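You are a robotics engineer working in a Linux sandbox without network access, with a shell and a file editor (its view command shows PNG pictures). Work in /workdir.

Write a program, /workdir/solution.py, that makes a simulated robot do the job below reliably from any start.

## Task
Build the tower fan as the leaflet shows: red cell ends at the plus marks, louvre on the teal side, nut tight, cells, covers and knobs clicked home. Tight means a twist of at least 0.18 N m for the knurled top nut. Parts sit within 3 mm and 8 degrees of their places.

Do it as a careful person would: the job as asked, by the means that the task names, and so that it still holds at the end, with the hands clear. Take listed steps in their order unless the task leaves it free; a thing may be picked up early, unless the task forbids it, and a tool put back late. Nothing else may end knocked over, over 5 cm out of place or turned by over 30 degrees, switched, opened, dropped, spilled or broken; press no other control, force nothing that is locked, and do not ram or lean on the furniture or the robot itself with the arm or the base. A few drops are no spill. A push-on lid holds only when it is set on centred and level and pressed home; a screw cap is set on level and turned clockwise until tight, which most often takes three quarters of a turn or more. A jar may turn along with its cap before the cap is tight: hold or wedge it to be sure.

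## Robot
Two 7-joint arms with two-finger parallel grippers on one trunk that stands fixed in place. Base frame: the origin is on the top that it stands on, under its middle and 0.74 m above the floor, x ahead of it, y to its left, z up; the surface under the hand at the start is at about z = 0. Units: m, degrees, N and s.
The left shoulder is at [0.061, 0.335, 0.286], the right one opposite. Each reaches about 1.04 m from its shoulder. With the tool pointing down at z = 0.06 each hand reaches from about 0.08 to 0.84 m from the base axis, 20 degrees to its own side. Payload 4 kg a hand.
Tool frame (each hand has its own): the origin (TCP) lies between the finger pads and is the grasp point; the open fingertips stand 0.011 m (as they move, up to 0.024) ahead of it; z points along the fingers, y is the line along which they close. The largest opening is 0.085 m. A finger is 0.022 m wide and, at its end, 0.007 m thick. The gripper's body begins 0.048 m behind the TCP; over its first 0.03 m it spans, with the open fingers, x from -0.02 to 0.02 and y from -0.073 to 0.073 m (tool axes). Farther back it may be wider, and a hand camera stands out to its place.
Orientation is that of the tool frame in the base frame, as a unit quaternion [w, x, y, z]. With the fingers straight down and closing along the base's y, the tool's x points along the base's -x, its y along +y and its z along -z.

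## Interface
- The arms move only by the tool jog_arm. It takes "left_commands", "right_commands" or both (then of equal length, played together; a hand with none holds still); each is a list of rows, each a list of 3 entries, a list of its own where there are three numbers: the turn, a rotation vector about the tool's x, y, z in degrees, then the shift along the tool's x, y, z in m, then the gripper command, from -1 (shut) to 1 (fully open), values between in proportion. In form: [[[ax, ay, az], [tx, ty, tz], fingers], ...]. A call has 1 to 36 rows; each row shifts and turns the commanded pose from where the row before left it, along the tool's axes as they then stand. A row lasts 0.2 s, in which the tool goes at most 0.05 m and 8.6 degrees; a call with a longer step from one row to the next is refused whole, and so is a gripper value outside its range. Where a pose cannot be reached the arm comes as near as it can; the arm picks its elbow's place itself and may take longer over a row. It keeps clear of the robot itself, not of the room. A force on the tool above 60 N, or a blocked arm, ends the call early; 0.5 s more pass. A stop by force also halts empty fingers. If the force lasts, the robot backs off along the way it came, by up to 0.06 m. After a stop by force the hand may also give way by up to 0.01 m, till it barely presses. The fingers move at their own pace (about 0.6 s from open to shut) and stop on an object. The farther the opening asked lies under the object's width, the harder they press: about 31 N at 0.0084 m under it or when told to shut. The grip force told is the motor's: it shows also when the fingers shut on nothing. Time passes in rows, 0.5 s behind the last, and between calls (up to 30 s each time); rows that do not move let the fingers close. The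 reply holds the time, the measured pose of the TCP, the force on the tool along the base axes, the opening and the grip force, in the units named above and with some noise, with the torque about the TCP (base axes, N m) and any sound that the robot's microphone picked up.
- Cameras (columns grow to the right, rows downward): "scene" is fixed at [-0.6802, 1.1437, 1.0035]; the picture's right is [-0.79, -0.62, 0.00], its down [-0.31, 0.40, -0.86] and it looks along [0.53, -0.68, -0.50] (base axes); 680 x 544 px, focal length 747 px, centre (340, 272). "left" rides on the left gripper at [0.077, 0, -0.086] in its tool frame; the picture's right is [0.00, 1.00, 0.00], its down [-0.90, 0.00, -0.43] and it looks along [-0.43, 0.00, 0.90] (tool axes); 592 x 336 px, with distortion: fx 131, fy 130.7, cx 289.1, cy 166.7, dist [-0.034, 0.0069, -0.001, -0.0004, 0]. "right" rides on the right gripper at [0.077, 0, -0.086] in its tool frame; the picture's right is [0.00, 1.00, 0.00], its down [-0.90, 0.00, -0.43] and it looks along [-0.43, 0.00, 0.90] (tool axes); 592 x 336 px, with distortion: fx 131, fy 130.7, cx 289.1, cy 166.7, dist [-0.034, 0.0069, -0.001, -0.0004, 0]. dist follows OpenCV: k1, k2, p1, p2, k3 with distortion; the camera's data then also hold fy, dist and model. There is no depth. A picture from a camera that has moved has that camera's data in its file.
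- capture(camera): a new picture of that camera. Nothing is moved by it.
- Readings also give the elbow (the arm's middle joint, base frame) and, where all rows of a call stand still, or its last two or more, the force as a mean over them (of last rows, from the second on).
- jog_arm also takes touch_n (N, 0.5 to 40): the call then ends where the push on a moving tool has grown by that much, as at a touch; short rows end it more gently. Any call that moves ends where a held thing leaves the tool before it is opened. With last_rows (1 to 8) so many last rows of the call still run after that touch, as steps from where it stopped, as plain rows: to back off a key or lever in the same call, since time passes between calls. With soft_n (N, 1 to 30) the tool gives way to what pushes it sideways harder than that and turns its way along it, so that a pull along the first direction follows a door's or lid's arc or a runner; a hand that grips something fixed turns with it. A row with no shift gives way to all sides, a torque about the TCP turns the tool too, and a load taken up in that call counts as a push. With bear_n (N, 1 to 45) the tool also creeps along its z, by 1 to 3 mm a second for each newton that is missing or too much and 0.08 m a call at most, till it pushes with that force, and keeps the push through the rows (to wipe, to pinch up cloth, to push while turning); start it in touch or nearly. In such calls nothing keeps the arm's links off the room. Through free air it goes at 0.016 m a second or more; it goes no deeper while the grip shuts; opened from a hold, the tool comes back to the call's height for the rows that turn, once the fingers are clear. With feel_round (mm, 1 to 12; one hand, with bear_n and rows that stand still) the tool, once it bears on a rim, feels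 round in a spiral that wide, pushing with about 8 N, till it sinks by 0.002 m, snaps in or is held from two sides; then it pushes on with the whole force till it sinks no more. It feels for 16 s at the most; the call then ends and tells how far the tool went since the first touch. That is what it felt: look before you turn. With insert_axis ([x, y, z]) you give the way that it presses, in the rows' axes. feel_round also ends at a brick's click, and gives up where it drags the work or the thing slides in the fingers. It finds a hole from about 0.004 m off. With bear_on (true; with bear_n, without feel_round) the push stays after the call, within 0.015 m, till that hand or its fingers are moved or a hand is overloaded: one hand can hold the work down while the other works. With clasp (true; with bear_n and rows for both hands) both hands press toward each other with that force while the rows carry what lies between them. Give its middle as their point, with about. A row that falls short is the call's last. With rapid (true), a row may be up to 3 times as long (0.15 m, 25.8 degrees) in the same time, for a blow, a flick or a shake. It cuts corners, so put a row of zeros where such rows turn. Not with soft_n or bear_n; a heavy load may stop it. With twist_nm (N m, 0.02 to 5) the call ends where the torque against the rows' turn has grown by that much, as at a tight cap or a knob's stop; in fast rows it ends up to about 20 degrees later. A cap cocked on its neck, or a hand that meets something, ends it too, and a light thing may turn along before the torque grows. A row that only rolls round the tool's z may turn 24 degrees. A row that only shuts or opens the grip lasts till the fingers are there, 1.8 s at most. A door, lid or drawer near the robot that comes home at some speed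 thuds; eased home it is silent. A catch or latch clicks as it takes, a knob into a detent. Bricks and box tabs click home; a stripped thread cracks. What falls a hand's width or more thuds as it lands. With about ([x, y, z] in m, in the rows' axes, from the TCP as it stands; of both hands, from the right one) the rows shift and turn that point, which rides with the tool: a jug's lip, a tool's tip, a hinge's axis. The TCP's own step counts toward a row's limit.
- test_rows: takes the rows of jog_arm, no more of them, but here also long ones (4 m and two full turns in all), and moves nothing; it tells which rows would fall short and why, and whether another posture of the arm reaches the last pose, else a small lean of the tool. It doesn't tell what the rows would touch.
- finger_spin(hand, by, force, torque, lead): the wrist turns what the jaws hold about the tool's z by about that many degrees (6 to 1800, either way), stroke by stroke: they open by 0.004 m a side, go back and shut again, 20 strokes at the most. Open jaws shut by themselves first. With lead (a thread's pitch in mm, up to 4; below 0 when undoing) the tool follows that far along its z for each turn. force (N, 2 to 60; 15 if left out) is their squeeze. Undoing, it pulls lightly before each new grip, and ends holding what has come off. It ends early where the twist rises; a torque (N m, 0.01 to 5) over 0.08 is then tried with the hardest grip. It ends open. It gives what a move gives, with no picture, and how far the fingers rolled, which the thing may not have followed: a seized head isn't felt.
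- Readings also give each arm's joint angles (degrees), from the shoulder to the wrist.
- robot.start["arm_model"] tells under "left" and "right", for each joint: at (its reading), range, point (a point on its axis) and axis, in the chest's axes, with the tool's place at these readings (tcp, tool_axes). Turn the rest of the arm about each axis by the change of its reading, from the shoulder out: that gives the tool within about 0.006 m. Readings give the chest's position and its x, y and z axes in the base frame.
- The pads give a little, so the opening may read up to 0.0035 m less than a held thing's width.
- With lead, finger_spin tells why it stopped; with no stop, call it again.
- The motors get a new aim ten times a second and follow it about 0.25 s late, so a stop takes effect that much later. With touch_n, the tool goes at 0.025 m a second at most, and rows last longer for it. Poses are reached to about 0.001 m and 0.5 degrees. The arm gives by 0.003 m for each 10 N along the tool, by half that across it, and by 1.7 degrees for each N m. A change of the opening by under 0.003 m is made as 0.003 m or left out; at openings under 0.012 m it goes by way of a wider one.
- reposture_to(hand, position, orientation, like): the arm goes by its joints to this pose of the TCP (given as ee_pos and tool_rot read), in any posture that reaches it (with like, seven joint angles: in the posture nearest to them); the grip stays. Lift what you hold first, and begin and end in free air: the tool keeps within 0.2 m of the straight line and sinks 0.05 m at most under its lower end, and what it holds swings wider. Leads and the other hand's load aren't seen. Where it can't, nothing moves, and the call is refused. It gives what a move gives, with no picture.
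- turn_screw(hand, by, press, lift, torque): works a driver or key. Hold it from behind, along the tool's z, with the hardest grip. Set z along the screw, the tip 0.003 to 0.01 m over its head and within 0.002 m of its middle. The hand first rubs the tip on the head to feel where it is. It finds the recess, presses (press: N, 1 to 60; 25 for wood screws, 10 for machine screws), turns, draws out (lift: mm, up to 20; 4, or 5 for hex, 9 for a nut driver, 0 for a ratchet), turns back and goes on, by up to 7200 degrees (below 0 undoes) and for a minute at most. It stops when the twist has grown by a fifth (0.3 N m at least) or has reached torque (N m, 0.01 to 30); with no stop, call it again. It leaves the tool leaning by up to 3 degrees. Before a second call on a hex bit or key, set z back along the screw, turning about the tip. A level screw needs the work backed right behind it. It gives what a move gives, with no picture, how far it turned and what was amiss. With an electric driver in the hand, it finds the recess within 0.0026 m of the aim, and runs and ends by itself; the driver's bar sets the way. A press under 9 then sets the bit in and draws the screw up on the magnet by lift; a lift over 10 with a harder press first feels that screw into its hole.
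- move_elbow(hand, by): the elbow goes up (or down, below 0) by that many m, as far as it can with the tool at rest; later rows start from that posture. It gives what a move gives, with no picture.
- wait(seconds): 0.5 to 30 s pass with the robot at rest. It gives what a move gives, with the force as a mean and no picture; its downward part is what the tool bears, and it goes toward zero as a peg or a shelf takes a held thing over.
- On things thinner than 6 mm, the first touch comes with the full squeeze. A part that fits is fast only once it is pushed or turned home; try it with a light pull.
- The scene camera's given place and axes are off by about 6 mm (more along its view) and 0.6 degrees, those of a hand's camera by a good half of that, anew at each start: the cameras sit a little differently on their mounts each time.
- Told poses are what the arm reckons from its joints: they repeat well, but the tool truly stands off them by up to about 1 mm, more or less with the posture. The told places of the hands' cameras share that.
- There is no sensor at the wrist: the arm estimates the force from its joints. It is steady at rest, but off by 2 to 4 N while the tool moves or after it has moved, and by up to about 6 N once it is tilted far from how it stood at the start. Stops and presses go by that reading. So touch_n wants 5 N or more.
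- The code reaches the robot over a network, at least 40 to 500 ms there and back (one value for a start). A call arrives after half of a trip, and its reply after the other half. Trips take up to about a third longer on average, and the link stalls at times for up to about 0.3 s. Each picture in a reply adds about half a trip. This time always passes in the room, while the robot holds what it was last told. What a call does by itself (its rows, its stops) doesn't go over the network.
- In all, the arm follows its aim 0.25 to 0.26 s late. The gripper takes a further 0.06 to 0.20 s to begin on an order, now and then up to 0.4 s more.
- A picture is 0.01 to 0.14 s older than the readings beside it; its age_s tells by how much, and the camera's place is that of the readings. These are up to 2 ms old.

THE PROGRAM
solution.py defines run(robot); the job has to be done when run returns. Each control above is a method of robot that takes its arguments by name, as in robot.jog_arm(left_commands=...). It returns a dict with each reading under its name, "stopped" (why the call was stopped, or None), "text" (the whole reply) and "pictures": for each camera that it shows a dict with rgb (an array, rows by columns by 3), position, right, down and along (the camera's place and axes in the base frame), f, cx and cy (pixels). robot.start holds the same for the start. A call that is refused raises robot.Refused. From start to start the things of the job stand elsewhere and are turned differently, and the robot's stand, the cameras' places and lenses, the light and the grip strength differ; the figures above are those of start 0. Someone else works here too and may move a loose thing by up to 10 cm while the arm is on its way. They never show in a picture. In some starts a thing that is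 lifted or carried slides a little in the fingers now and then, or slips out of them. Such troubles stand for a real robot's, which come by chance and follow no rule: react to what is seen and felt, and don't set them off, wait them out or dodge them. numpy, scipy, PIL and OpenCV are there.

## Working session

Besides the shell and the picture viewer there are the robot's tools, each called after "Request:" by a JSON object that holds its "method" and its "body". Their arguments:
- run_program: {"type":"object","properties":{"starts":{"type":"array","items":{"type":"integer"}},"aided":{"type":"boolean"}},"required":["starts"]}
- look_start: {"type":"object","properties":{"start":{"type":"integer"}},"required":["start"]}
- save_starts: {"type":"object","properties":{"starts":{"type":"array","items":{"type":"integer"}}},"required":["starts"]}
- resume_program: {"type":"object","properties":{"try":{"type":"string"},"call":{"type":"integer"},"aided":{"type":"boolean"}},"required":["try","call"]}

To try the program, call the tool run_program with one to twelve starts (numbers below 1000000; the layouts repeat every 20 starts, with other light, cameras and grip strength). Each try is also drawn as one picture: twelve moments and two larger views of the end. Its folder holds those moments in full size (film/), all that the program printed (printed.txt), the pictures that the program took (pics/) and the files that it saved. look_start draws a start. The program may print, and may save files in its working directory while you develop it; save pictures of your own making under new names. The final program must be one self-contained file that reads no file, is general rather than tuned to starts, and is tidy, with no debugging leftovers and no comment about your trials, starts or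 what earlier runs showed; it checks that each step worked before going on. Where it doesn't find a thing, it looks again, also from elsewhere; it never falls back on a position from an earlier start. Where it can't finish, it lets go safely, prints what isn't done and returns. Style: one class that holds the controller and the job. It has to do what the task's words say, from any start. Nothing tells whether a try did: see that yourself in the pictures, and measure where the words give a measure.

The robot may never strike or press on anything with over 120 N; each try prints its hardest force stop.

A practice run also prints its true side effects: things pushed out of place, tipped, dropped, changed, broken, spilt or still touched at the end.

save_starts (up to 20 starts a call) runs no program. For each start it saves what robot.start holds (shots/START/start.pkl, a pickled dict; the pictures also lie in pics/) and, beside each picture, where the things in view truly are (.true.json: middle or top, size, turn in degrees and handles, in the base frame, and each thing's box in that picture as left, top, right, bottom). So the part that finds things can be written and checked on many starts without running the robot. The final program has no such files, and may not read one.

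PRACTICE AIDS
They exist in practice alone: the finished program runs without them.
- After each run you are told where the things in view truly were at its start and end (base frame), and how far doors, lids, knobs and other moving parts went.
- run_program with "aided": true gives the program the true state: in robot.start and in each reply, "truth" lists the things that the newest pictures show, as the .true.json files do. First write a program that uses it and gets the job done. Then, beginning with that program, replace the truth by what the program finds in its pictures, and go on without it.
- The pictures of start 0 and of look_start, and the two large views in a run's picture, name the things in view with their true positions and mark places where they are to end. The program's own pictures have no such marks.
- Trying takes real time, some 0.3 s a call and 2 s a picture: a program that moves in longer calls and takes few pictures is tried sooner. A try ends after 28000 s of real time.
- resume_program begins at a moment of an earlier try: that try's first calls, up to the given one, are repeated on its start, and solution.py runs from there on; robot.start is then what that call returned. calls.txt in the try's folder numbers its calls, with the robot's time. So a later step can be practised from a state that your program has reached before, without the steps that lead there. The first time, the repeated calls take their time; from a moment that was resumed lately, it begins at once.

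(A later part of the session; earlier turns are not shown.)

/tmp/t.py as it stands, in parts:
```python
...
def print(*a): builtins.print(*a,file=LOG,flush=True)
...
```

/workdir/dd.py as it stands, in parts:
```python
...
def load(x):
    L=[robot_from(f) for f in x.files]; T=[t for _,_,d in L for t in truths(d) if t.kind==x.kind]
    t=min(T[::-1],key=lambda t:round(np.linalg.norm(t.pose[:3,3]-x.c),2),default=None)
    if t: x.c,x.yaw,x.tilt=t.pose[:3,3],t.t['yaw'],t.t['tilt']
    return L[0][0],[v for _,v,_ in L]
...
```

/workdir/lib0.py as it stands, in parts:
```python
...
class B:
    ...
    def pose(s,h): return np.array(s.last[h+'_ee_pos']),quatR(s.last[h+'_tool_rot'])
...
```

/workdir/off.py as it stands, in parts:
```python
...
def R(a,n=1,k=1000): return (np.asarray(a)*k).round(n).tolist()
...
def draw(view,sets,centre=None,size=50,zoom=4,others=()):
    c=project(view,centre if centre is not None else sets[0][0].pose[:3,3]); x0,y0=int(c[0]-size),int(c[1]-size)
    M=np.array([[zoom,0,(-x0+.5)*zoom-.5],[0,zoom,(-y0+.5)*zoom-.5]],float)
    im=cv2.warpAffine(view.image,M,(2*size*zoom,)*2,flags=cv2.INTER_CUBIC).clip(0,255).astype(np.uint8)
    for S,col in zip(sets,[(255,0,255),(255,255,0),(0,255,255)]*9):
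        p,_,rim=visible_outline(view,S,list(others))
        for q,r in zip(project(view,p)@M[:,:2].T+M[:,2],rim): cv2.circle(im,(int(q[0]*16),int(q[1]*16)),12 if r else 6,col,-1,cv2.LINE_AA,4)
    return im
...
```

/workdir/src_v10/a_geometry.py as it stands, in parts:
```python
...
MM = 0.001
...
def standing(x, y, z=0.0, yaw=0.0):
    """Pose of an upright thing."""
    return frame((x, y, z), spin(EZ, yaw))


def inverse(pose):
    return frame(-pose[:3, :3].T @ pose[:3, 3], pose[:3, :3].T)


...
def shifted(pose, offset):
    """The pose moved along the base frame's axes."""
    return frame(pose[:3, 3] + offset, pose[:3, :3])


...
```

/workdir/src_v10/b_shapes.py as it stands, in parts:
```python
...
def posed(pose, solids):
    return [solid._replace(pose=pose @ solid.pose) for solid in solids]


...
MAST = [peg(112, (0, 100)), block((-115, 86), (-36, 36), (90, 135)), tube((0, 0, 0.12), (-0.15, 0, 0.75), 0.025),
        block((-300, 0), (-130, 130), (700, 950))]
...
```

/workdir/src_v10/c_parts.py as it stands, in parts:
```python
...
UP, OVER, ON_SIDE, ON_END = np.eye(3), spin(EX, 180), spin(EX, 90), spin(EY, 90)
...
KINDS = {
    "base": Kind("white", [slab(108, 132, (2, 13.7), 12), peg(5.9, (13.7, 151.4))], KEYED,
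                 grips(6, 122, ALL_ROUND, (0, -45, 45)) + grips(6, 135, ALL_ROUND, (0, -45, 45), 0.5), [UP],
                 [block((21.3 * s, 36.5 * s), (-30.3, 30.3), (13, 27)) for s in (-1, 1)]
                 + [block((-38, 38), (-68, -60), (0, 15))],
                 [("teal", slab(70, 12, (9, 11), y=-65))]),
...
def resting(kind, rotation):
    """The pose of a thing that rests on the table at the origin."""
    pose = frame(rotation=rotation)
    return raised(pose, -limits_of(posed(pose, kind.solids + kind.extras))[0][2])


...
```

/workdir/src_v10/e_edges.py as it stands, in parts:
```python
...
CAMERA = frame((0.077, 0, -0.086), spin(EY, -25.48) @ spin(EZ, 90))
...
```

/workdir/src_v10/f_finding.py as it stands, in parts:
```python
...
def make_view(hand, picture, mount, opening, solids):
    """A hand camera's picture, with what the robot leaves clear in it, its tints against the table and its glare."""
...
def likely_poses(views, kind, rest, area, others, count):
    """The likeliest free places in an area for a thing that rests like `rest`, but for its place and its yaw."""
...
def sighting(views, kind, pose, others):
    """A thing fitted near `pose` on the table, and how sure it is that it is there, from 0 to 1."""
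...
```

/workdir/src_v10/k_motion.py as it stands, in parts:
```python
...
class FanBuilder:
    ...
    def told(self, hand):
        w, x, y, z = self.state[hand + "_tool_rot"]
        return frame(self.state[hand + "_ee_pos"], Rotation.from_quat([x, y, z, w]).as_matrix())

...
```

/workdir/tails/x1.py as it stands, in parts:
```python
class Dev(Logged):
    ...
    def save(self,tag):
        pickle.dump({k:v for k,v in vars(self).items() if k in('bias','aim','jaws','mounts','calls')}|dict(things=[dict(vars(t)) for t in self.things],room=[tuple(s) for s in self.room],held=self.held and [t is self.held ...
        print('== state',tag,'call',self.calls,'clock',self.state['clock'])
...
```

Request:
{"method": "run_program", "body": {"starts": [205,206,207,208,209,210,211,212,213,214,215,216]}}

```text
start 205: the program ran to its end; ended at 1485 s after 676 calls; force stops 0; side effects: none; picture: runs/043_start205/film.png
truly, at the start (base frame, m): tower base middle [0.16, 0.014, 0.076], turned 119.0 degrees; ring motor middle [0.28, -0.05, 0.009], turned -89.0 degrees; top plate middle [0.16, -0.164, 0.011], turned -119.0 degrees; impeller drum middle [0.388, 0.131, 0.016], turned 65.0 degrees; impeller drum middle [0.37, -0.18, 0.016], turned -60.0 degrees; impeller drum middle [0.345, 0.286, 0.016], turned 161.0 degrees; grooved side middle [0.344, -0.267, 0.065], turned 86.0 degrees; grooved side middle [0.34, -0.317, 0.065], turned -94.0 degrees; slatted louvre middle [0.313, -0.396, 0.065], turned -94.0 degrees; intake mesh middle [0.361, -0.4, 0.065], turned -94.0 degrees; knurled top nut middle [0.253, -0.371, 0.01], turned -131.0 degrees; tower cell middle [0.086, 0.157, 0.009], turned -98.0 degrees; cell cover middle [0.227, 0.156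, 0.011], turned -99.0 degrees; fluted knob middle [0.139, -0.462, 0.007], turned 146.0 degrees; tower cell middle [0.288, 0.127, 0.009], turned 73.0 degrees; cell cover middle [0.222, 0.278, 0.011], turned 120.0 degrees
truly, at the end (base frame, m): tower base middle [0.161, 0.014, 0.076], turned 123.0 degrees; top plate middle [0.161, 0.014, 0.137], turned -57.0 degrees; grooved side middle [0.146, 0.038, 0.073], turned 123.0 degrees; grooved side middle [0.177, -0.01, 0.073], turned -57.0 degrees; intake mesh middle [0.142, 0.002, 0.073], turned -57.0 degrees; knurled top nut middle [0.161, 0.014, 0.15], turned -105.0 degrees; cell cover middle [0.123, -0.011, 0.025], turned -57.0 degrees; fluted knob middle [0.175, -0.008, 0.147], turned 28.0 degrees; cell cover middle [0.2, 0.039, 0.025], turned 123.0 degrees; fluted knob middle [0.147, 0.036, 0.147], turned -146.0 degrees; carton of louvres middle [0.593, -0.425, 0.085], turned -89.0 degrees; slotted block middle [0.339, -0.342, 0.012], turned -94.0 degrees; carton of drums middle [0.593, 0.425, 0.055], turned -92.0 degrees
third drum: the drum is not where it was

start 206: the program ran to its end; ended at 1258 s after 532 calls; force stops 0; side effects: none; picture: runs/043_start206/film.png
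truly, at the start (base frame, m): tower base middle [0.257, -0.153, 0.076], turned -140.0 degrees; ring motor middle [0.111, -0.25, 0.009], turned -169.0 degrees; top plate middle [0.423, -0.318, 0.011], turned -97.0 degrees; impeller drum middle [0.048, -0.098, 0.016], turned 157.0 degrees; impeller drum middle [0.318, -0.326, 0.016], turned -70.0 degrees; impeller drum middle [0.262, 0.065, 0.016], turned 16.0 degrees; grooved side middle [0.349, -0.449, 0.065], turned 110.0 degrees; grooved side middle [0.366, -0.496, 0.065], turned -70.0 degrees; slatted louvre middle [0.373, -0.58, 0.065], turned -70.0 degrees; intake mesh middle [0.418, -0.564, 0.065], turned -70.0 degrees; knurled top nut middle [0.255, -0.472, 0.01], turned -151.0 degrees; tower cell middle [0.149, 0.031, 0.009], turned 106.0 degrees; cell cover middle [0.1, 0.177, 0.011], turned 26.0 degrees; fluted knob middle [0.177, -0.452, 0.007], turned -135.0 degrees; tower cell middle [0.391, -0.031, 0.009], turned -128.0 degrees; cell cover middle [0.342, 0.134, 0.011], turned -72.0 degrees
truly, at the end (base frame, m): tower base middle [0.257, -0.153, 0.076], turned -141.0 degrees; ring motor middle [0.257, -0.154, 0.023], turned -88.0 degrees; top plate middle [0.257, -0.153, 0.137], turned -141.0 degrees; impeller drum middle [0.258, -0.154, 0.112], turned -149.0 degrees; impeller drum middle [0.258, -0.153, 0.08], turned -120.0 degrees; impeller drum middle [0.258, -0.153, 0.048], turned -5.0 degrees; grooved side middle [0.235, -0.172, 0.073], turned -141.0 degrees; grooved side middle [0.28, -0.135, 0.073], turned 39.0 degrees; slatted louvre middle [0.244, -0.136, 0.073], turned 39.0 degrees; intake mesh middle [0.271, -0.171, 0.073], turned 39.0 degrees; knurled top nut middle [0.257, -0.153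, 0.15], turned -150.0 degrees; cell cover middle [0.286, -0.189, 0.025], turned 39.0 degrees; fluted knob middle [0.237, -0.17, 0.147], turned -50.0 degrees; cell cover middle [0.228, -0.118, 0.025], turned 39.0 degrees; fluted knob middle [0.277, -0.137, 0.147], turned 157.0 degrees; slotted block middle [0.374, -0.52, 0.012], turned -70.0 degrees

start 207: the program ran to its end; ended at 1285 s after 565 calls; force stops 0; side effects: none; picture: runs/043_start207/film.png
truly, at the start (base frame, m): tower base middle [0.155, -0.185, 0.076], turned 18.0 degrees; ring motor middle [0.095, 0.009, 0.009], turned -162.0 degrees; top plate middle [0.231, -0.489, 0.011], turned 23.0 degrees; impeller drum middle [0.433, -0.056, 0.016], turned 64.0 degrees; impeller drum middle [0.295, -0.145, 0.016], turned -177.0 degrees; impeller drum middle [0.271, 0.24, 0.016], turned -128.0 degrees; grooved side middle [0.365, -0.287, 0.065], turned 93.0 degrees; grooved side middle [0.368, -0.337, 0.065], turned -87.0 degrees; slatted louvre middle [0.351, -0.419, 0.065], turned -87.0 degrees; intake mesh middle [0.399, -0.417, 0.065], turned -87.0 degrees; tower cell middle [0.158, -0.039, 0.009], turned -68.0 degrees; cell cover middle [0.194, 0.15, 0.011], turned 83.0 degrees; tower cell middle [0.24, -0.055, 0.009], turned -129.0 degrees; cell cover middle [0.326, 0.113, 0.011], turned 101.0 degrees; fluted knob middle [0.259, -0.696, 0.007], turned 116.0 degrees; carton of ring motors middle [0.599, 0.135, 0.07], turned -91.0 degrees
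truly, at the end (base frame, m): tower base middle [0.156, -0.186, 0.076], turned 17.0 degrees; ring motor middle [0.156, -0.185, 0.023], turned -90.0 degrees; top plate middle [0.155, -0.185, 0.137], turned 17.0 degrees; impeller drum middle [0.156, -0.185, 0.112], turned 172.0 degrees; impeller drum middle [0.156, -0.185, 0.08], turned 156.0 degrees; impeller drum middle [0.156, -0.186, 0.048], turned -96.0 degrees; grooved side middle [0.184, -0.177, 0.073], turned 17.0 degrees; grooved side middle [0.128, -0.194, 0.073], turned -163.0 degrees; slatted louvre middle [0.163, -0.207, 0.073], turned -163.0 degrees; intake mesh middle [0.149, -0.164, 0.073], turned -163.0 degrees; knurled top nut middle [0.156, -0.186, 0.15], turned -22.0 degrees; cell cover middle [0.142, -0.142, 0.025], turned -163.0 degrees; fluted knob middle [0.131, -0.193, 0.147], turned -132.0 degrees; cell cover middle [0.169, -0.23, 0.025], turned -163.0 degrees; fluted knob middle [0.18, -0.178, 0.147], turned 132.0 degrees; carton of louvres middle [0.593, -0.525, 0.085], turned -89.0 degrees

start 208: the program ran to its end; ended at 1352 s after 602 calls; force stops 0; side effects: none; picture: runs/043_start208/film.png
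truly, at the start (base frame, m): tower base middle [0.394, -0.263, 0.076], turned -162.0 degrees; ring motor middle [0.381, -0.069, 0.009], turned 136.0 degrees; top plate middle [0.117, -0.18, 0.011], turned -91.0 degrees; impeller drum middle [0.158, -0.052, 0.016], turned 166.0 degrees; impeller drum middle [0.374, 0.095, 0.016], turned 161.0 degrees; impeller drum middle [0.111, 0.105, 0.016], turned 80.0 degrees; grooved side middle [0.342, -0.398, 0.065], turned 84.0 degrees; grooved side middle [0.337, -0.448, 0.065], turned -96.0 degrees; slatted louvre middle [0.306, -0.526, 0.065], turned -96.0 degrees; intake mesh middle [0.354, -0.531, 0.065], turned -96.0 degrees; knurled top nut middle [0.167, -0.496, 0.01], turned -175.0 degrees; tower cell middle [0.252, -0.142, 0.009], turned 94.0 degrees; cell cover middle [0.116, 0.182, 0.011], turned 131.0 degrees; fluted knob middle [0.252, -0.596, 0.007], turned 152.0 degrees; tower cell middle [0.306, -0.109, 0.009], turned -107.0 degrees; cell cover middle [0.395, 0.232, 0.011], turned -2.0 degrees
truly, at the end (base frame, m): tower base middle [0.376, -0.257, 0.076], turned -163.0 degrees; top plate middle [0.376, -0.256, 0.137], turned 18.0 degrees; impeller drum middle [0.376, -0.256, 0.048], turned -115.0 degrees; impeller drum middle [0.376, -0.256, 0.08], turned 164.0 degrees; impeller drum middle [0.376, -0.256, 0.112], turned 8.0 degrees; grooved side middle [0.404, -0.248, 0.073], turned 17.0 degrees; grooved side middle [0.348, -0.265, 0.073], turned -162.0 degrees; slatted louvre middle [0.369, -0.235, 0.073], turned 18.0 degrees; intake mesh middle [0.383, -0.278, 0.073], turned 18.0 degrees; knurled top nut middle [0.376, -0.257, 0.15], turned 3.0 degrees; cell cover middle [0.362, -0.213, 0.025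], turned 17.0 degrees; fluted knob middle [0.351, -0.264, 0.147], turned -160.0 degrees; cell cover middle [0.39, -0.301, 0.025], turned -162.0 degrees; fluted knob middle [0.401, -0.248, 0.147], turned 169.0 degrees; slotted block middle [0.334, -0.472, 0.012], turned -96.0 degrees; carton of louvres middle [0.593, -0.525, 0.085], turned -89.0 degrees

start 209: the program ran to its end; ended at 1547 s after 688 calls; force stops 0; side effects: none; picture: runs/043_start209/film.png
truly, at the start (base frame, m): tower base middle [0.198, -0.208, 0.076], turned 67.0 degrees; ring motor middle [0.41, -0.155, 0.009], turned 159.0 degrees; top plate middle [0.221, -0.413, 0.011], turned 4.0 degrees; impeller drum middle [0.253, 0.093, 0.016], turned -1.0 degrees; impeller drum middle [0.36, 0.27, 0.016], turned 121.0 degrees; grooved side middle [0.402, -0.336, 0.065], turned 63.0 degrees; grooved side middle [0.379, -0.381, 0.065], turned -117.0 degrees; slatted louvre middle [0.323, -0.443, 0.065], turned -117.0 degrees; intake mesh middle [0.365, -0.465, 0.065], turned -117.0 degrees; knurled top nut middle [0.207, -0.531, 0.01], turned -54.0 degrees; tower cell middle [0.086, -0.087, 0.009], turned 21.0 degrees; cell cover middle [0.138, 0.063, 0.011], turned -39.0 degrees; fluted knob middle [0.261, -0.574, 0.007], turned 96.0 degrees; tower cell middle [0.236, -0.04, 0.009], turned -116.0 degrees; cell cover middle [0.275, 0.179, 0.011], turned 90.0 degrees; fluted knob middle [0.286, -0.658, 0.007], turned -12.0 degrees
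truly, at the end (base frame, m): tower base middle [0.185, -0.219, 0.076], turned 79.0 degrees; top plate middle [0.185, -0.219, 0.137], turned 79.0 degrees; grooved side middle [0.191, -0.191, 0.073], turned 79.0 degrees; grooved side middle [0.18, -0.247, 0.073], turned -101.0 degrees; slatted louvre middle [0.207, -0.223, 0.073], turned -101.0 degrees; knurled top nut middle [0.185, -0.219, 0.15], turned -32.0 degrees; cell cover middle [0.23, -0.228, 0.025], turned 79.0 degrees; fluted knob middle [0.19, -0.194, 0.147], turned -151.0 degrees; cell cover middle [0.14, -0.21, 0.025], turned -101.0 degrees; fluted knob middle [0.18, -0.245, 0.147], turned 71.0 degrees; slotted block middle [0.367, -0.403, 0.012], turned -117.0 degrees; carton of louvres middle [0.593, -0.525, 0.085], turned -89.0 degrees; carton of trim rings middle [0.599, 0.555, 0.055], turned -88.0 degrees
second cell: the second cell has tipped in the fingers
second cell: there is no way to put the cell down
second cell: there is no way to put the cell down

start 210: the program ran to its end; ended at 1384 s after 643 calls; force stops 0; side effects: none; picture: runs/043_start210/film.png
truly, at the start (base frame, m): tower base middle [0.196, 0.023, 0.076], turned -28.0 degrees; top plate middle [0.214, -0.206, 0.011], turned 156.0 degrees; impeller drum middle [0.384, 0.079, 0.016], turned -66.0 degrees; impeller drum middle [0.148, 0.322, 0.016], turned -127.0 degrees; impeller drum middle [0.063, 0.225, 0.016], turned -145.0 degrees; grooved side middle [0.303, -0.307, 0.065], turned 117.0 degrees; grooved side middle [0.326, -0.351, 0.065], turned -63.0 degrees; slatted louvre middle [0.344, -0.433, 0.065], turned -63.0 degrees; intake mesh middle [0.387, -0.411, 0.065], turned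 -63.0 degrees; knurled top nut middle [0.051, -0.244, 0.01], turned -90.0 degrees; tower cell middle [-0.002, 0.177, 0.009], turned -63.0 degrees; cell cover middle [0.154, 0.231, 0.011], turned 111.0 degrees; fluted knob middle [0.159, -0.338, 0.007], turned -34.0 degrees; tower cell middle [0.253, 0.175, 0.009], turned -95.0 degrees; cell cover middle [0.197, 0.407, 0.011], turned 166.0 degrees; fluted knob middle [0.172, -0.445, 0.007], turned -178.0 degrees
truly, at the end (base frame, m): tower base middle [0.196, 0.027, 0.076], turned -30.0 degrees; top plate middle [0.196, 0.028, 0.137], turned 150.0 degrees; impeller drum middle [0.196, 0.028, 0.048], turned -33.0 degrees; impeller drum middle [0.196, 0.028, 0.08], turned -112.0 degrees; impeller drum middle [0.196, 0.028, 0.112], turned 155.0 degrees; grooved side middle [0.171, 0.042, 0.073], turned 150.0 degrees; grooved side middle [0.221, 0.013, 0.073], turned -30.0 degrees; slatted louvre middle [0.185, 0.007, 0.073], turned -30.0 degrees; knurled top nut middle [0.196, 0.027, 0.15], turned -139.0 degrees; cell cover middle [0.219, 0.067, 0.025], turned 150.0 degrees; fluted knob middle [0.218, 0.015, 0.147], turned -93.0 degrees; cell cover middle [0.173, -0.012, 0.025], turned 150.0 degrees; fluted knob middle [0.173, 0.041, 0.147], turned 78.0 degrees; carton of louvres middle [0.543, -0.375, 0.085], turned -89.0 degrees; carton of drums middle [0.543, 0.475, 0.055], turned -92.0 degrees; slotted block middle [0.337, -0.373, 0.012], turned -63.0 degrees
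ring motor: the motor has left the fingers

start 211: the program ran to its end; ended at 1478 s after 576 calls; force stops 0; side effects: none; picture: runs/043_start211/film.png
truly, at the start (base frame, m): tower base middle [0.215, -0.206, 0.076], turned -9.0 degrees; ring motor middle [0.082, 0.202, 0.009], turned -4.0 degrees; top plate middle [0.065, -0.214, 0.011], turned 141.0 degrees; impeller drum middle [0.334, -0.187, 0.016], turned -23.0 degrees; impeller drum middle [0.111, 0.052, 0.016], turned -122.0 degrees; impeller drum middle [0.36, 0.274, 0.016], turned 104.0 degrees; grooved side middle [0.321, -0.382, 0.065], turned 81.0 degrees; grooved side middle [0.313, -0.432, 0.065], turned -99.0 degrees; slatted louvre middle [0.279, -0.508, 0.065], turned -99.0 degrees; intake mesh middle [0.327, -0.516, 0.065], turned -99.0 degrees; knurled top nut middle [0.213, -0.424, 0.01], turned 67.0 degrees; tower cell middle [0.164, -0.069, 0.009], turned -152.0 degrees; cell cover middle [0.191, 0.296, 0.011], turned 23.0 degrees; tower cell middle [0.314, 0.0, 0.009], turned 134.0 degrees; cell cover middle [0.182, 0.184, 0.011], turned -67.0 degrees; fluted knob middle [0.193, -0.654, 0.007], turned 51.0 degrees
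truly, at the end (base frame, m): tower base middle [0.216, -0.205, 0.076], turned -9.0 degrees; top plate middle [0.216, -0.206, 0.137], turned 172.0 degrees; grooved side middle [0.245, -0.21, 0.073], turned -8.0 degrees; grooved side middle [0.187, -0.201, 0.073], turned 171.0 degrees; slatted louvre middle [0.213, -0.228, 0.073], turned -9.0 degrees; intake mesh middle [0.22, -0.183, 0.073], turned -8.0 degrees; knurled top nut middle [0.216, -0.205, 0.15], turned 119.0 degrees; cell cover middle [0.223, -0.16, 0.025], turned 172.0 degrees; fluted knob middle [0.19, -0.202, 0.147], turned -73.0 degrees; cell cover middle [0.209, -0.251, 0.025], turned -9.0 degrees; fluted knob middle [0.241, -0.21, 0.147], turned 72.0 degrees; carton of louvres middle [0.543, -0.475, 0.085], turned -89.0 degrees; slotted block middle [0.309, -0.456, 0.012], turned -99.0 degrees; carton of trim rings middle [0.549, 0.605, 0.055], turned -88.0 degrees; carton of drums middle [0.543, 0.375, 0.055], turned -92.0 degrees; carton of covers middle [0.549, -0.665, 0.055], turned -88.0 degrees

start 212: the program ran to its end; ended at 1216 s after 566 calls; force stops 0; side effects: none; picture: runs/043_start212/film.png
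truly, at the start (base frame, m): tower base middle [0.251, 0.043, 0.076], turned 118.0 degrees; ring motor middle [0.145, 0.233, 0.009], turned 1.0 degrees; top plate middle [0.14, -0.189, 0.011], turned -96.0 degrees; impeller drum middle [0.185, 0.311, 0.016], turned 175.0 degrees; impeller drum middle [0.331, 0.51, 0.016], turned -145.0 degrees; impeller drum middle [0.029, 0.167, 0.016], turned -178.0 degrees; grooved side middle [0.314, -0.14, 0.065], turned 92.0 degrees; grooved side middle [0.316, -0.19, 0.065], turned -88.0 degrees; slatted louvre middle [0.297, -0.272, 0.065], turned -88.0 degrees; intake mesh middle [0.345, -0.27, 0.065], turned -88.0 degrees; knurled top nut middle [0.207, -0.237, 0.01], turned 22.0 degrees; tower cell middle [0.185, 0.16, 0.009], turned -27.0 degrees; cell cover middle [0.152, 0.432, 0.011], turned -156.0 degrees; fluted knob middle [0.1, -0.269, 0.007], turned -152.0 degrees; tower cell middle [0.298, 0.241, 0.009], turned -91.0 degrees; cell cover middle [0.335, 0.338, 0.011], turned -126.0 degrees
truly, at the end (base frame, m): tower base middle [0.253, 0.043, 0.076], turned 118.0 degrees; top plate middle [0.252, 0.044, 0.137], turned 118.0 degrees; grooved side middle [0.239, 0.069, 0.073], turned 118.0 degrees; grooved side middle [0.266, 0.018, 0.073], turned -63.0 degrees; slatted louvre middle [0.272, 0.054, 0.073], turned -62.0 degrees; intake mesh middle [0.233, 0.033, 0.073], turned -62.0 degrees; knurled top nut middle [0.253, 0.043, 0.15], turned 8.0 degrees; cell cover middle [0.293, 0.065, 0.025], turned 118.0 degrees; fluted knob middle [0.264, 0.021, 0.147], turned 86.0 degrees; cell cover middle [0.212, 0.022, 0.025], turned 118.0 degrees; fluted knob middle [0.24, 0.067, 0.147], turned -132.0 degrees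; carton of covers middle [0.549, -0.465, 0.055], turned -88.0 degrees; carton of ring motors middle [0.549, 0.385, 0.07], turned -91.0 degrees; carton of drums middle [0.543, 0.575, 0.055], turned -92.0 degrees; carton of louvres middle [0.543, -0.275, 0.085], turned -89.0 degrees

start 213: the program ran to its end; ended at 1471 s after 650 calls; force stops 0; side effects: none; picture: runs/043_start213/film.png
truly, at the start (base frame, m): tower base middle [0.25, -0.214, 0.076], turned 101.0 degrees; ring motor middle [0.182, -0.333, 0.009], turned 170.0 degrees; top plate middle [0.389, -0.289, 0.011], turned -170.0 degrees; impeller drum middle [0.403, -0.206, 0.016], turned -9.0 degrees; impeller drum middle [0.393, -0.131, 0.016], turned 162.0 degrees; impeller drum middle [0.311, 0.024, 0.016], turned 107.0 degrees; grooved side middle [0.328, -0.402, 0.065], turned 91.0 degrees; grooved side middle [0.329, -0.452, 0.065], turned -89.0 degrees; slatted louvre middle [0.309, -0.533, 0.065], turned -89.0 degrees; intake mesh middle [0.357, -0.533, 0.065], turned -89.0 degrees; knurled top nut middle [0.188, -0.507, 0.01], turned 144.0 degrees; tower cell middle [0.091, -0.063, 0.009], turned -150.0 degrees; cell cover middle [0.194, 0.036, 0.011], turned -30.0 degrees; fluted knob middle [0.118, -0.553, 0.007], turned -61.0 degrees; tower cell middle [0.312, -0.088, 0.009], turned 73.0 degrees; cell cover middle [0.342, 0.14, 0.011], turned 13.0 degrees
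truly, at the end (base frame, m): tower base middle [0.251, -0.214, 0.076], turned 101.0 degrees; top plate middle [0.251, -0.214, 0.137], turned -79.0 degrees; grooved side middle [0.256, -0.243, 0.073], turned -80.0 degrees; grooved side middle [0.245, -0.186, 0.073], turned 101.0 degrees; slatted louvre middle [0.273, -0.21, 0.073], turned -79.0 degrees; intake mesh middle [0.229, -0.219, 0.073], turned 101.0 degrees; knurled top nut middle [0.251, -0.214, 0.15], turned 127.0 degrees; cell cover middle [0.296, -0.206, 0.025], turned 101.0 degrees; fluted knob middle [0.246, -0.189, 0.147], turned 100.0 degrees; cell cover middle [0.206, -0.223, 0.025], turned -79.0 degrees; fluted knob middle [0.256, -0.24, 0.147], turned -180.0 degrees; slotted block middle [0.33, -0.477, 0.012], turned -89.0 degrees; carton of louvres middle [0.593, -0.525, 0.085], turned -89.0 degrees; carton of trim rings middle [0.599, 0.555, 0.055], turned -88.0 degrees
ring motor: the motor is not between the fingers

start 214: the program ran to its end; ended at 2525 s after 1206 calls; force stops 0; side effects: none; picture: runs/043_start214/film.png
truly, at the start (base frame, m): tower base middle [0.212, -0.212, 0.076], turned 175.0 degrees; ring motor middle [0.023, 0.23, 0.009], turned 164.0 degrees; top plate middle [0.21, -0.563, 0.011], turned 27.0 degrees; impeller drum middle [0.092, 0.038, 0.016], turned 31.0 degrees; impeller drum middle [0.099, 0.127, 0.016], turned 21.0 degrees; impeller drum middle [0.345, 0.093, 0.016], turned -172.0 degrees; grooved side middle [0.205, -0.328, 0.065], turned 75.0 degrees; grooved side middle [0.192, -0.376, 0.065], turned -105.0 degrees; slatted louvre middle [0.151, -0.449, 0.065], turned -105.0 degrees; intake mesh middle [0.197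, -0.461, 0.065], turned -105.0 degrees; knurled top nut middle [-0.046, -0.318, 0.01], turned -15.0 degrees; tower cell middle [-0.038, 0.093, 0.009], turned -96.0 degrees; cell cover middle [0.197, 0.025, 0.011], turned -171.0 degrees; fluted knob middle [-0.096, -0.448, 0.007], turned 11.0 degrees; tower cell middle [0.214, -0.057, 0.009], turned -167.0 degrees; cell cover middle [0.176, 0.2, 0.011], turned 159.0 degrees
truly, at the end (base frame, m): tower base middle [0.214, -0.212, 0.076], turned 175.0 degrees; ring motor middle [0.213, -0.212, 0.023], turned -90.0 degrees; top plate middle [0.214, -0.212, 0.137], turned -4.0 degrees; impeller drum middle [0.214, -0.212, 0.112], turned 70.0 degrees; impeller drum middle [0.214, -0.212, 0.048], turned 76.0 degrees; impeller drum middle [0.214, -0.212, 0.08], turned -42.0 degrees; grooved side middle [0.243, -0.215, 0.073], turned -5.0 degrees; grooved side middle [0.185, -0.21, 0.073], turned 175.0 degrees; slatted louvre middle [0.215, -0.19, 0.073], turned -5.0 degrees; intake mesh middle [0.212, -0.235, 0.073], turned -5.0 degrees; knurled top nut middle [0.214, -0.212, 0.15], turned 115.0 degrees; cell cover middle [0.218, -0.166, 0.025], turned -5.0 degrees; fluted knob middle [-0.096, -0.448, 0.007], turned 11.0 degrees; cell cover middle [0.21, -0.258, 0.025], turned 175.0 degrees; fluted knob middle [0.074, -0.49, 0.007], turned 77.0 degrees; carton of louvres middle [0.493, -0.425, 0.085], turned -89.0 degrees
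first knob: the knob keeps moving
first knob: the knob keeps moving
first knob: the knob keeps moving
first knob: the knob keeps moving
first knob: the knob keeps moving
first knob: the knob keeps moving
first knob: the knob keeps moving
first knob: the knob keeps moving
first knob: the knob keeps moving
first knob: the knob keeps moving
first knob: the knob keeps moving
first knob: the knob keeps moving
Not done: first knob, second knob

start 215: the program ran to its end; ended at 1335 s after 547 calls; force stops 0; side effects: none; picture: runs/043_start215/film.png
truly, at the start (base frame, m): tower base middle [0.202, -0.027, 0.076], turned -96.0 degrees; ring motor middle [0.261, 0.423, 0.009], turned -168.0 degrees; top plate middle [0.059, -0.452, 0.011], turned 85.0 degrees; impeller drum middle [0.066, 0.14, 0.016], turned -33.0 degrees; impeller drum middle [0.42, 0.093, 0.016], turned 82.0 degrees; impeller drum middle [0.342, 0.344, 0.016], turned 164.0 degrees; grooved side middle [0.312, -0.171, 0.065], turned 120.0 degrees; grooved side middle [0.337, -0.215, 0.065], turned -60.0 degrees; slatted louvre middle [0.358, -0.296, 0.065], turned -60.0 degrees; intake mesh middle [0.4, -0.272, 0.065], turned -60.0 degrees; knurled top nut middle [0.234, -0.214, 0.01], turned -102.0 degrees; tower cell middle [0.332, 0.11, 0.009], turned 8.0 degrees; cell cover middle [0.224, 0.199, 0.011], turned -19.0 degrees; fluted knob middle [0.259, -0.388, 0.007], turned 55.0 degrees; tower cell middle [0.311, 0.177, 0.009], turned -79.0 degrees; cell cover middle [0.196, 0.328, 0.011], turned -107.0 degrees
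truly, at the end (base frame, m): tower base middle [0.2, -0.029, 0.076], turned -95.0 degrees; top plate middle [0.2, -0.029, 0.137], turned -95.0 degrees; grooved side middle [0.202, 0.0, 0.073], turned 85.0 degrees; grooved side middle [0.197, -0.057, 0.073], turned -95.0 degrees; slatted louvre middle [0.177, -0.027, 0.073], turned 85.0 degrees; intake mesh middle [0.222, -0.03, 0.073], turned 85.0 degrees; knurled top nut middle [0.2, -0.029, 0.15], turned -133.0 degrees; cell cover middle [0.154, -0.025, 0.025], turned -95.0 degrees; fluted knob middle [0.197, -0.054, 0.147], turned 155.0 degrees; cell cover middle [0.245, -0.033, 0.025], turned 85.0 degrees; fluted knob middle [0.202, -0.003, 0.147], turned -46.0 degrees; carton of drums middle [0.593, 0.525, 0.055], turned -92.0 degrees; carton of covers middle [0.599, -0.515, 0.055], turned -88.0 degrees; carton of louvres middle [0.593, -0.325, 0.085], turned -89.0 degrees

start 216: the program ran to its end; ended at 1349 s after 582 calls; force stops 0; side effects: none; picture: runs/043_start216/film.png
truly, at the start (base frame, m): tower base middle [0.19, -0.077, 0.076], turned 86.0 degrees; ring motor middle [0.342, 0.161, 0.009], turned -9.0 degrees; top plate middle [0.347, -0.214, 0.011], turned 72.0 degrees; impeller drum middle [0.19, 0.056, 0.016], turned 38.0 degrees; impeller drum middle [0.367, 0.066, 0.016], turned -89.0 degrees; impeller drum middle [0.085, 0.147, 0.016], turned 177.0 degrees; grooved side middle [0.383, -0.336, 0.065], turned 68.0 degrees; grooved side middle [0.364, -0.383, 0.065], turned -112.0 degrees; slatted louvre middle [0.313, -0.449, 0.065], turned -112.0 degrees; intake mesh middle [0.358, -0.468, 0.065], turned -112.0 degrees; knurled top nut middle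 [-0.031, -0.326, 0.01], turned -33.0 degrees; tower cell middle [0.198, 0.131, 0.009], turned -15.0 degrees; cell cover middle [0.201, 0.208, 0.011], turned 121.0 degrees; fluted knob middle [0.137, -0.33, 0.007], turned -130.0 degrees; tower cell middle [0.315, -0.019, 0.009], turned 103.0 degrees; cell cover middle [0.371, 0.291, 0.011], turned -97.0 degrees
truly, at the end (base frame, m): tower base middle [0.191, -0.075, 0.076], turned 87.0 degrees; top plate middle [0.192, -0.075, 0.137], turned 87.0 degrees; grooved side middle [0.192, -0.046, 0.073], turned 87.0 degrees; grooved side middle [0.19, -0.104, 0.073], turned -93.0 degrees; slatted louvre middle [0.213, -0.076, 0.073], turned -92.0 degrees; intake mesh middle [0.169, -0.074, 0.073], turned -92.0 degrees; knurled top nut middle [0.191, -0.075, 0.15], turned 23.0 degrees; cell cover middle [0.237, -0.077, 0.025], turned -93.0 degrees; fluted knob middle [0.19, -0.101, 0.147], turned 122.0 degrees; cell cover middle [0.145, -0.073, 0.025], turned 87.0 degrees; fluted knob middle [0.193, -0.049, 0.147], turned 26.0 degrees; slotted block middle [0.355, -0.406, 0.012], turned -112.0 degrees; carton of louvres middle [0.593, -0.425, 0.085], turned -89.0 degrees; carton of drums middle [0.593, 0.425, 0.055], turned -92.0 degrees
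```

```bash
cd /workdir && sed -n '505,640p' runs/043_start214/calls.txt | awk '{printf "%s:%s ", $1, $4} END {print ""}'; ls runs/043_start214/pics | grep png | awk -F_ '$1>500 && $1<700' | tr '\n' ' '
```

```text
505:jog_arm 506:jog_arm 507:jog_arm 508:capture 509:jog_arm 510:jog_arm 511:jog_arm 512:jog_arm 513:reposture_to 514:jog_arm 515:capture 516:reposture_to 517:jog_arm 518:capture 519:reposture_to 520:jog_arm 521:capture 522:jog_arm 523:jog_arm 524:capture 525:jog_arm 526:jog_arm 527:capture 528:reposture_to 529:reposture_to 530:jog_arm 531:capture 532:reposture_to 533:jog_arm 534:capture 535:jog_arm 536:reposture_to 537:jog_arm 538:capture 539:jog_arm 540:jog_arm 541:capture 542:reposture_to 543:jog_arm 544:capture 545:jog_arm 546:jog_arm 547:capture 548:reposture_to 549:jog_arm 550:capture 551:jog_arm 552:reposture_to 553:jog_arm 554:reposture_to 555:jog_arm 556:capture 557:reposture_to 558:jog_arm 559:capture 560:reposture_to 561:jog_arm 562:capture 563:jog_arm 564:jog_arm 565:jog_arm 566:capture 567:jog_arm 568:jog_arm 569:jog_arm 570:capture 571:jog_arm 572:jog_arm 573:jog_arm 574:jog_arm 575:jog_arm 576:jog_arm 577:capture 578:reposture_to 579:reposture_to 580:jog_arm 581:capture 582:reposture_to 583:jog_arm 584:jog_arm 585:capture 586:reposture_to 587:jog_arm 588:capture 589:reposture_to 590:jog_arm 591:capture 592:reposture_to 593:reposture_to 594:jog_arm 595:capture 596:reposture_to 597:jog_arm 598:capture 599:jog_arm 600:reposture_to 601:jog_arm 602:capture 603:reposture_to 604:jog_arm 605:capture 606:reposture_to 607:reposture_to 608:jog_arm 609:capture 610:jog_arm 611:reposture_to 612:jog_arm 613:capture 614:jog_arm 615:jog_arm 616:capture 617:reposture_to 618:reposture_to 619:jog_arm 620:capture 621:reposture_to 622:jog_arm 623:capture 624:jog_arm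 625:reposture_to 626:jog_arm 627:capture 628:jog_arm 629:jog_arm 630:jog_arm 631:capture 632:jog_arm 633:jog_arm 634:jog_arm 635:capture 636:jog_arm 637:jog_arm 638:jog_arm 639:jog_arm 640:reposture_to 
501_left.png 510_left.png 513_left.png 523_left.png 550_right.png 554_right.png 558_right.png 566_left.png 569_left.png 572_left.png 575_left.png 578_left.png 582_left.png 585_left.png 589_right.png 593_right.png 596_right.png 599_right.png 602_right.png 608_right.png 611_right.png 614_right.png 618_right.png 622_right.png 630_left.png 634_left.png 638_left.png 641_left.png 644_left.png 648_left.png 651_left.png 655_right.png 658_right.png 662_right.png 667_right.png 670_right.png 674_right.png 677_right.png 681_right.png 685_right.png 689_right.png 697_left.png 
```

View /workdir/runs/043_start214/film.png

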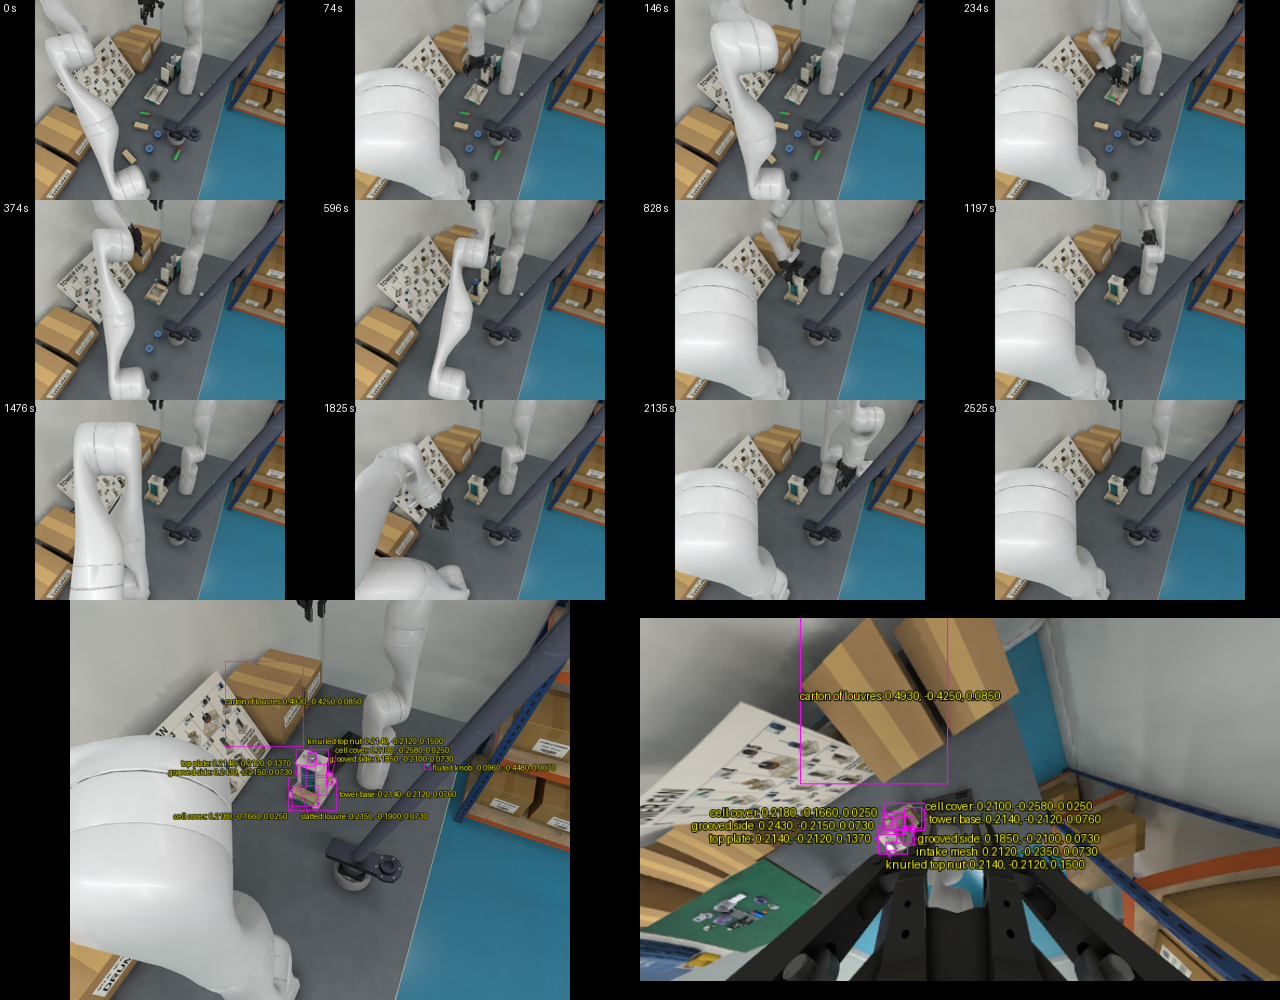

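```bash
cd /workdir && python - <<'E'
from PIL import Image
import json,numpy as np
ims=[]
for n in (550,554,558,614,618,622):
    f=f'runs/043_start214/pics/{n}_right'
    j=json.load(open(f+'.json')); print(n,j['position'],j['along'])
    ims.append(np.array(Image.open(f+'.png').convert('RGB')))
Image.fromarray(np.vstack([np.hstack(ims[i:i+2]) for i in (0,2,4)])).save('v/a.png')
E
```

```text
550 [0.1595, -0.5752, 0.0989] [-0.6212, 0.621, -0.478]
554 [0.1114, -0.6043, 0.122] [-0.1995, 0.7342, -0.6489]
558 [0.1594, -0.5753, 0.099] [-0.6213, 0.6212, -0.4777]
614 [0.1598, -0.5749, 0.099] [-0.6216, 0.6223, -0.4758]
618 [0.1119, -0.6049, 0.1224] [-0.2007, 0.7314, -0.6518]
622 [0.1595, -0.5759, 0.099] [-0.6189, 0.623, -0.4783]
```

View /workdir/v/a.png

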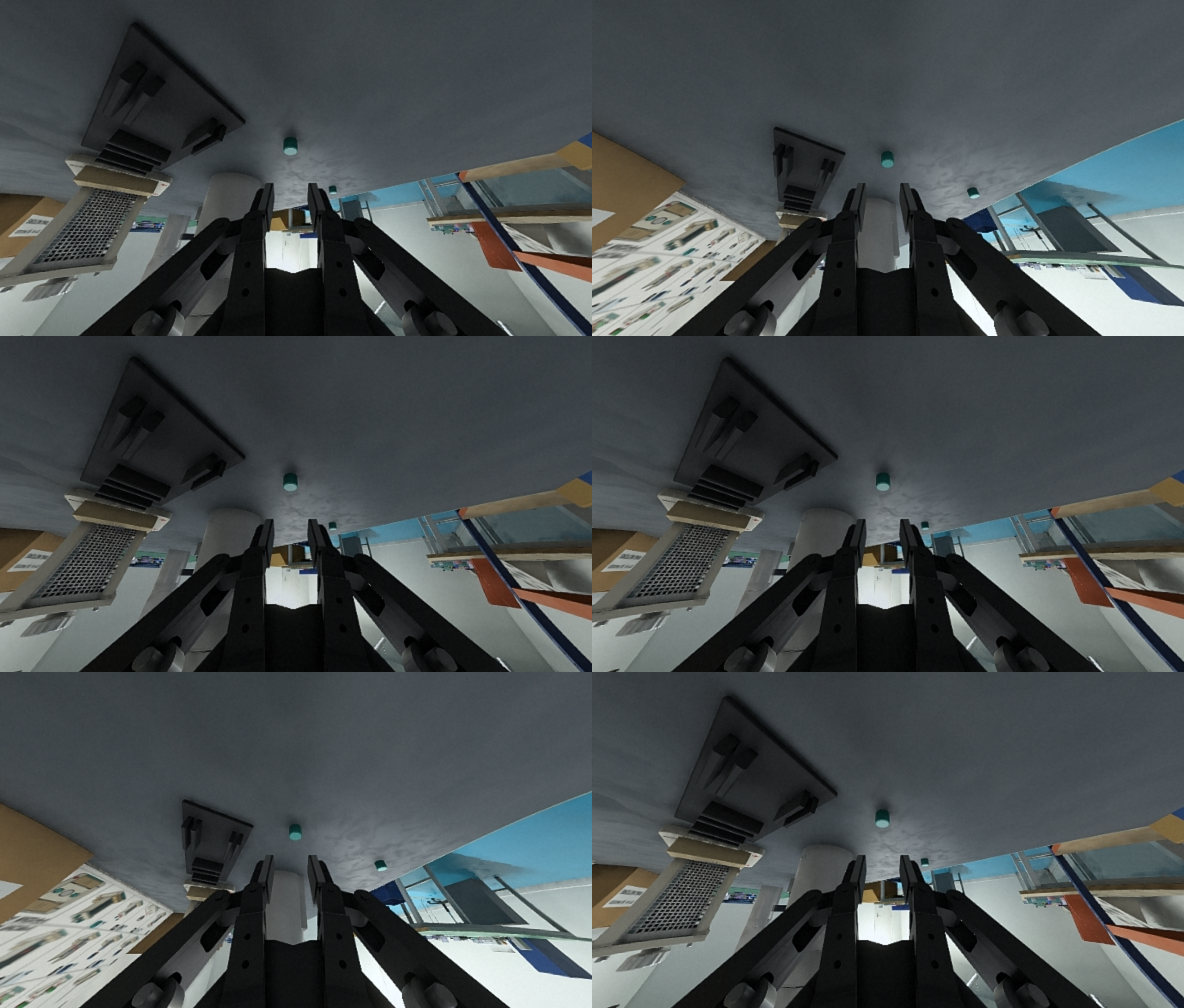

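```bash
cd /workdir && export OMP_NUM_THREADS=1 OPENBLAS_NUM_THREADS=1 && cat > y5.py <<'E'
exec(open('/workdir/off.py').read())
import json
K=KINDS['knob']; P0=standing(.074,-.490,.007,0); ims=[]
for n in (550,554):
    f=f'runs/043_start214/pics/{n}_right'; j=json.load(open(f+'.json')); j['rgb']=np.array(Image.open(f+'.png').convert('RGB'))
    v=make_view('right',j,np.zeros(6),0.032,list(MAST))
    T=v.told@inverse(CAMERA); print(n,'tool',R(T[:3,3]),R(T[:3,2],2,1))
    for off in ((0,0),(5,0),(-5,0),(0,5),(0,-5),(6,-6),(-6,6)):
        g=sighting([v],K,shifted(P0,np.r_[off,0]*MM),[]); print('  ',off,R(g.pose[:3,3]),'%.2f %.2f'%(g.score,g.support))
    for p in likely_poses([v],K,resting(K,UP),P0[:2,3:]+(-.03,.03),[],5):
        g=sighting([v],K,p,[]); print('  likely',R(p[:3,3]),R(g.pose[:3,3]),'%.2f %.2f'%(g.score,g.support))
    ims.append(draw(v,[posed(P0,K.solids),posed(sighting([v],K,P0,[]).pose,K.solids)],size=25,zoom=10))
Image.fromarray(np.hstack(ims)).save('v/a.png')
E
python y5.py
```

```text
550 tool [79.8, -495.4, 74.5] [-0.42, 0.41, -0.81]
   (0, 0) [74.6, -491.8, 7.0] 0.42 0.73
   (5, 0) [74.6, -491.8, 7.0] 0.42 0.74
   (-5, 0) [74.5, -491.8, 7.0] 0.42 0.73
   (0, 5) [74.5, -491.8, 7.0] 0.42 0.73
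   (0, -5) [74.5, -491.9, 7.0] 0.43 0.74
   (6, -6) [74.7, -491.9, 7.0] 0.43 0.74
   (-6, 6) [62.8, -480.1, 7.0] 0.00 0.39
  likely [86.0, -502.0, 7.0] [84.0, -500.4, 7.0] 0.62 0.46
554 tool [83.9, -502.6, 74.9] [-0.11, 0.39, -0.91]
   (0, 0) [72.8, -490.8, 7.0] 0.72 0.70
   (5, 0) [72.9, -490.7, 7.0] 0.72 0.69
   (-5, 0) [72.9, -490.7, 7.0] 0.72 0.69
   (0, 5) [72.8, -490.7, 7.0] 0.72 0.69
   (0, -5) [72.8, -490.8, 7.0] 0.73 0.70
   (6, -6) [72.9, -490.9, 7.0] 0.72 0.69
   (-6, 6) [72.9, -490.7, 7.0] 0.72 0.69
  likely [77.0, -502.0, 7.0] [77.1, -503.0, 7.0] 0.44 0.27
```

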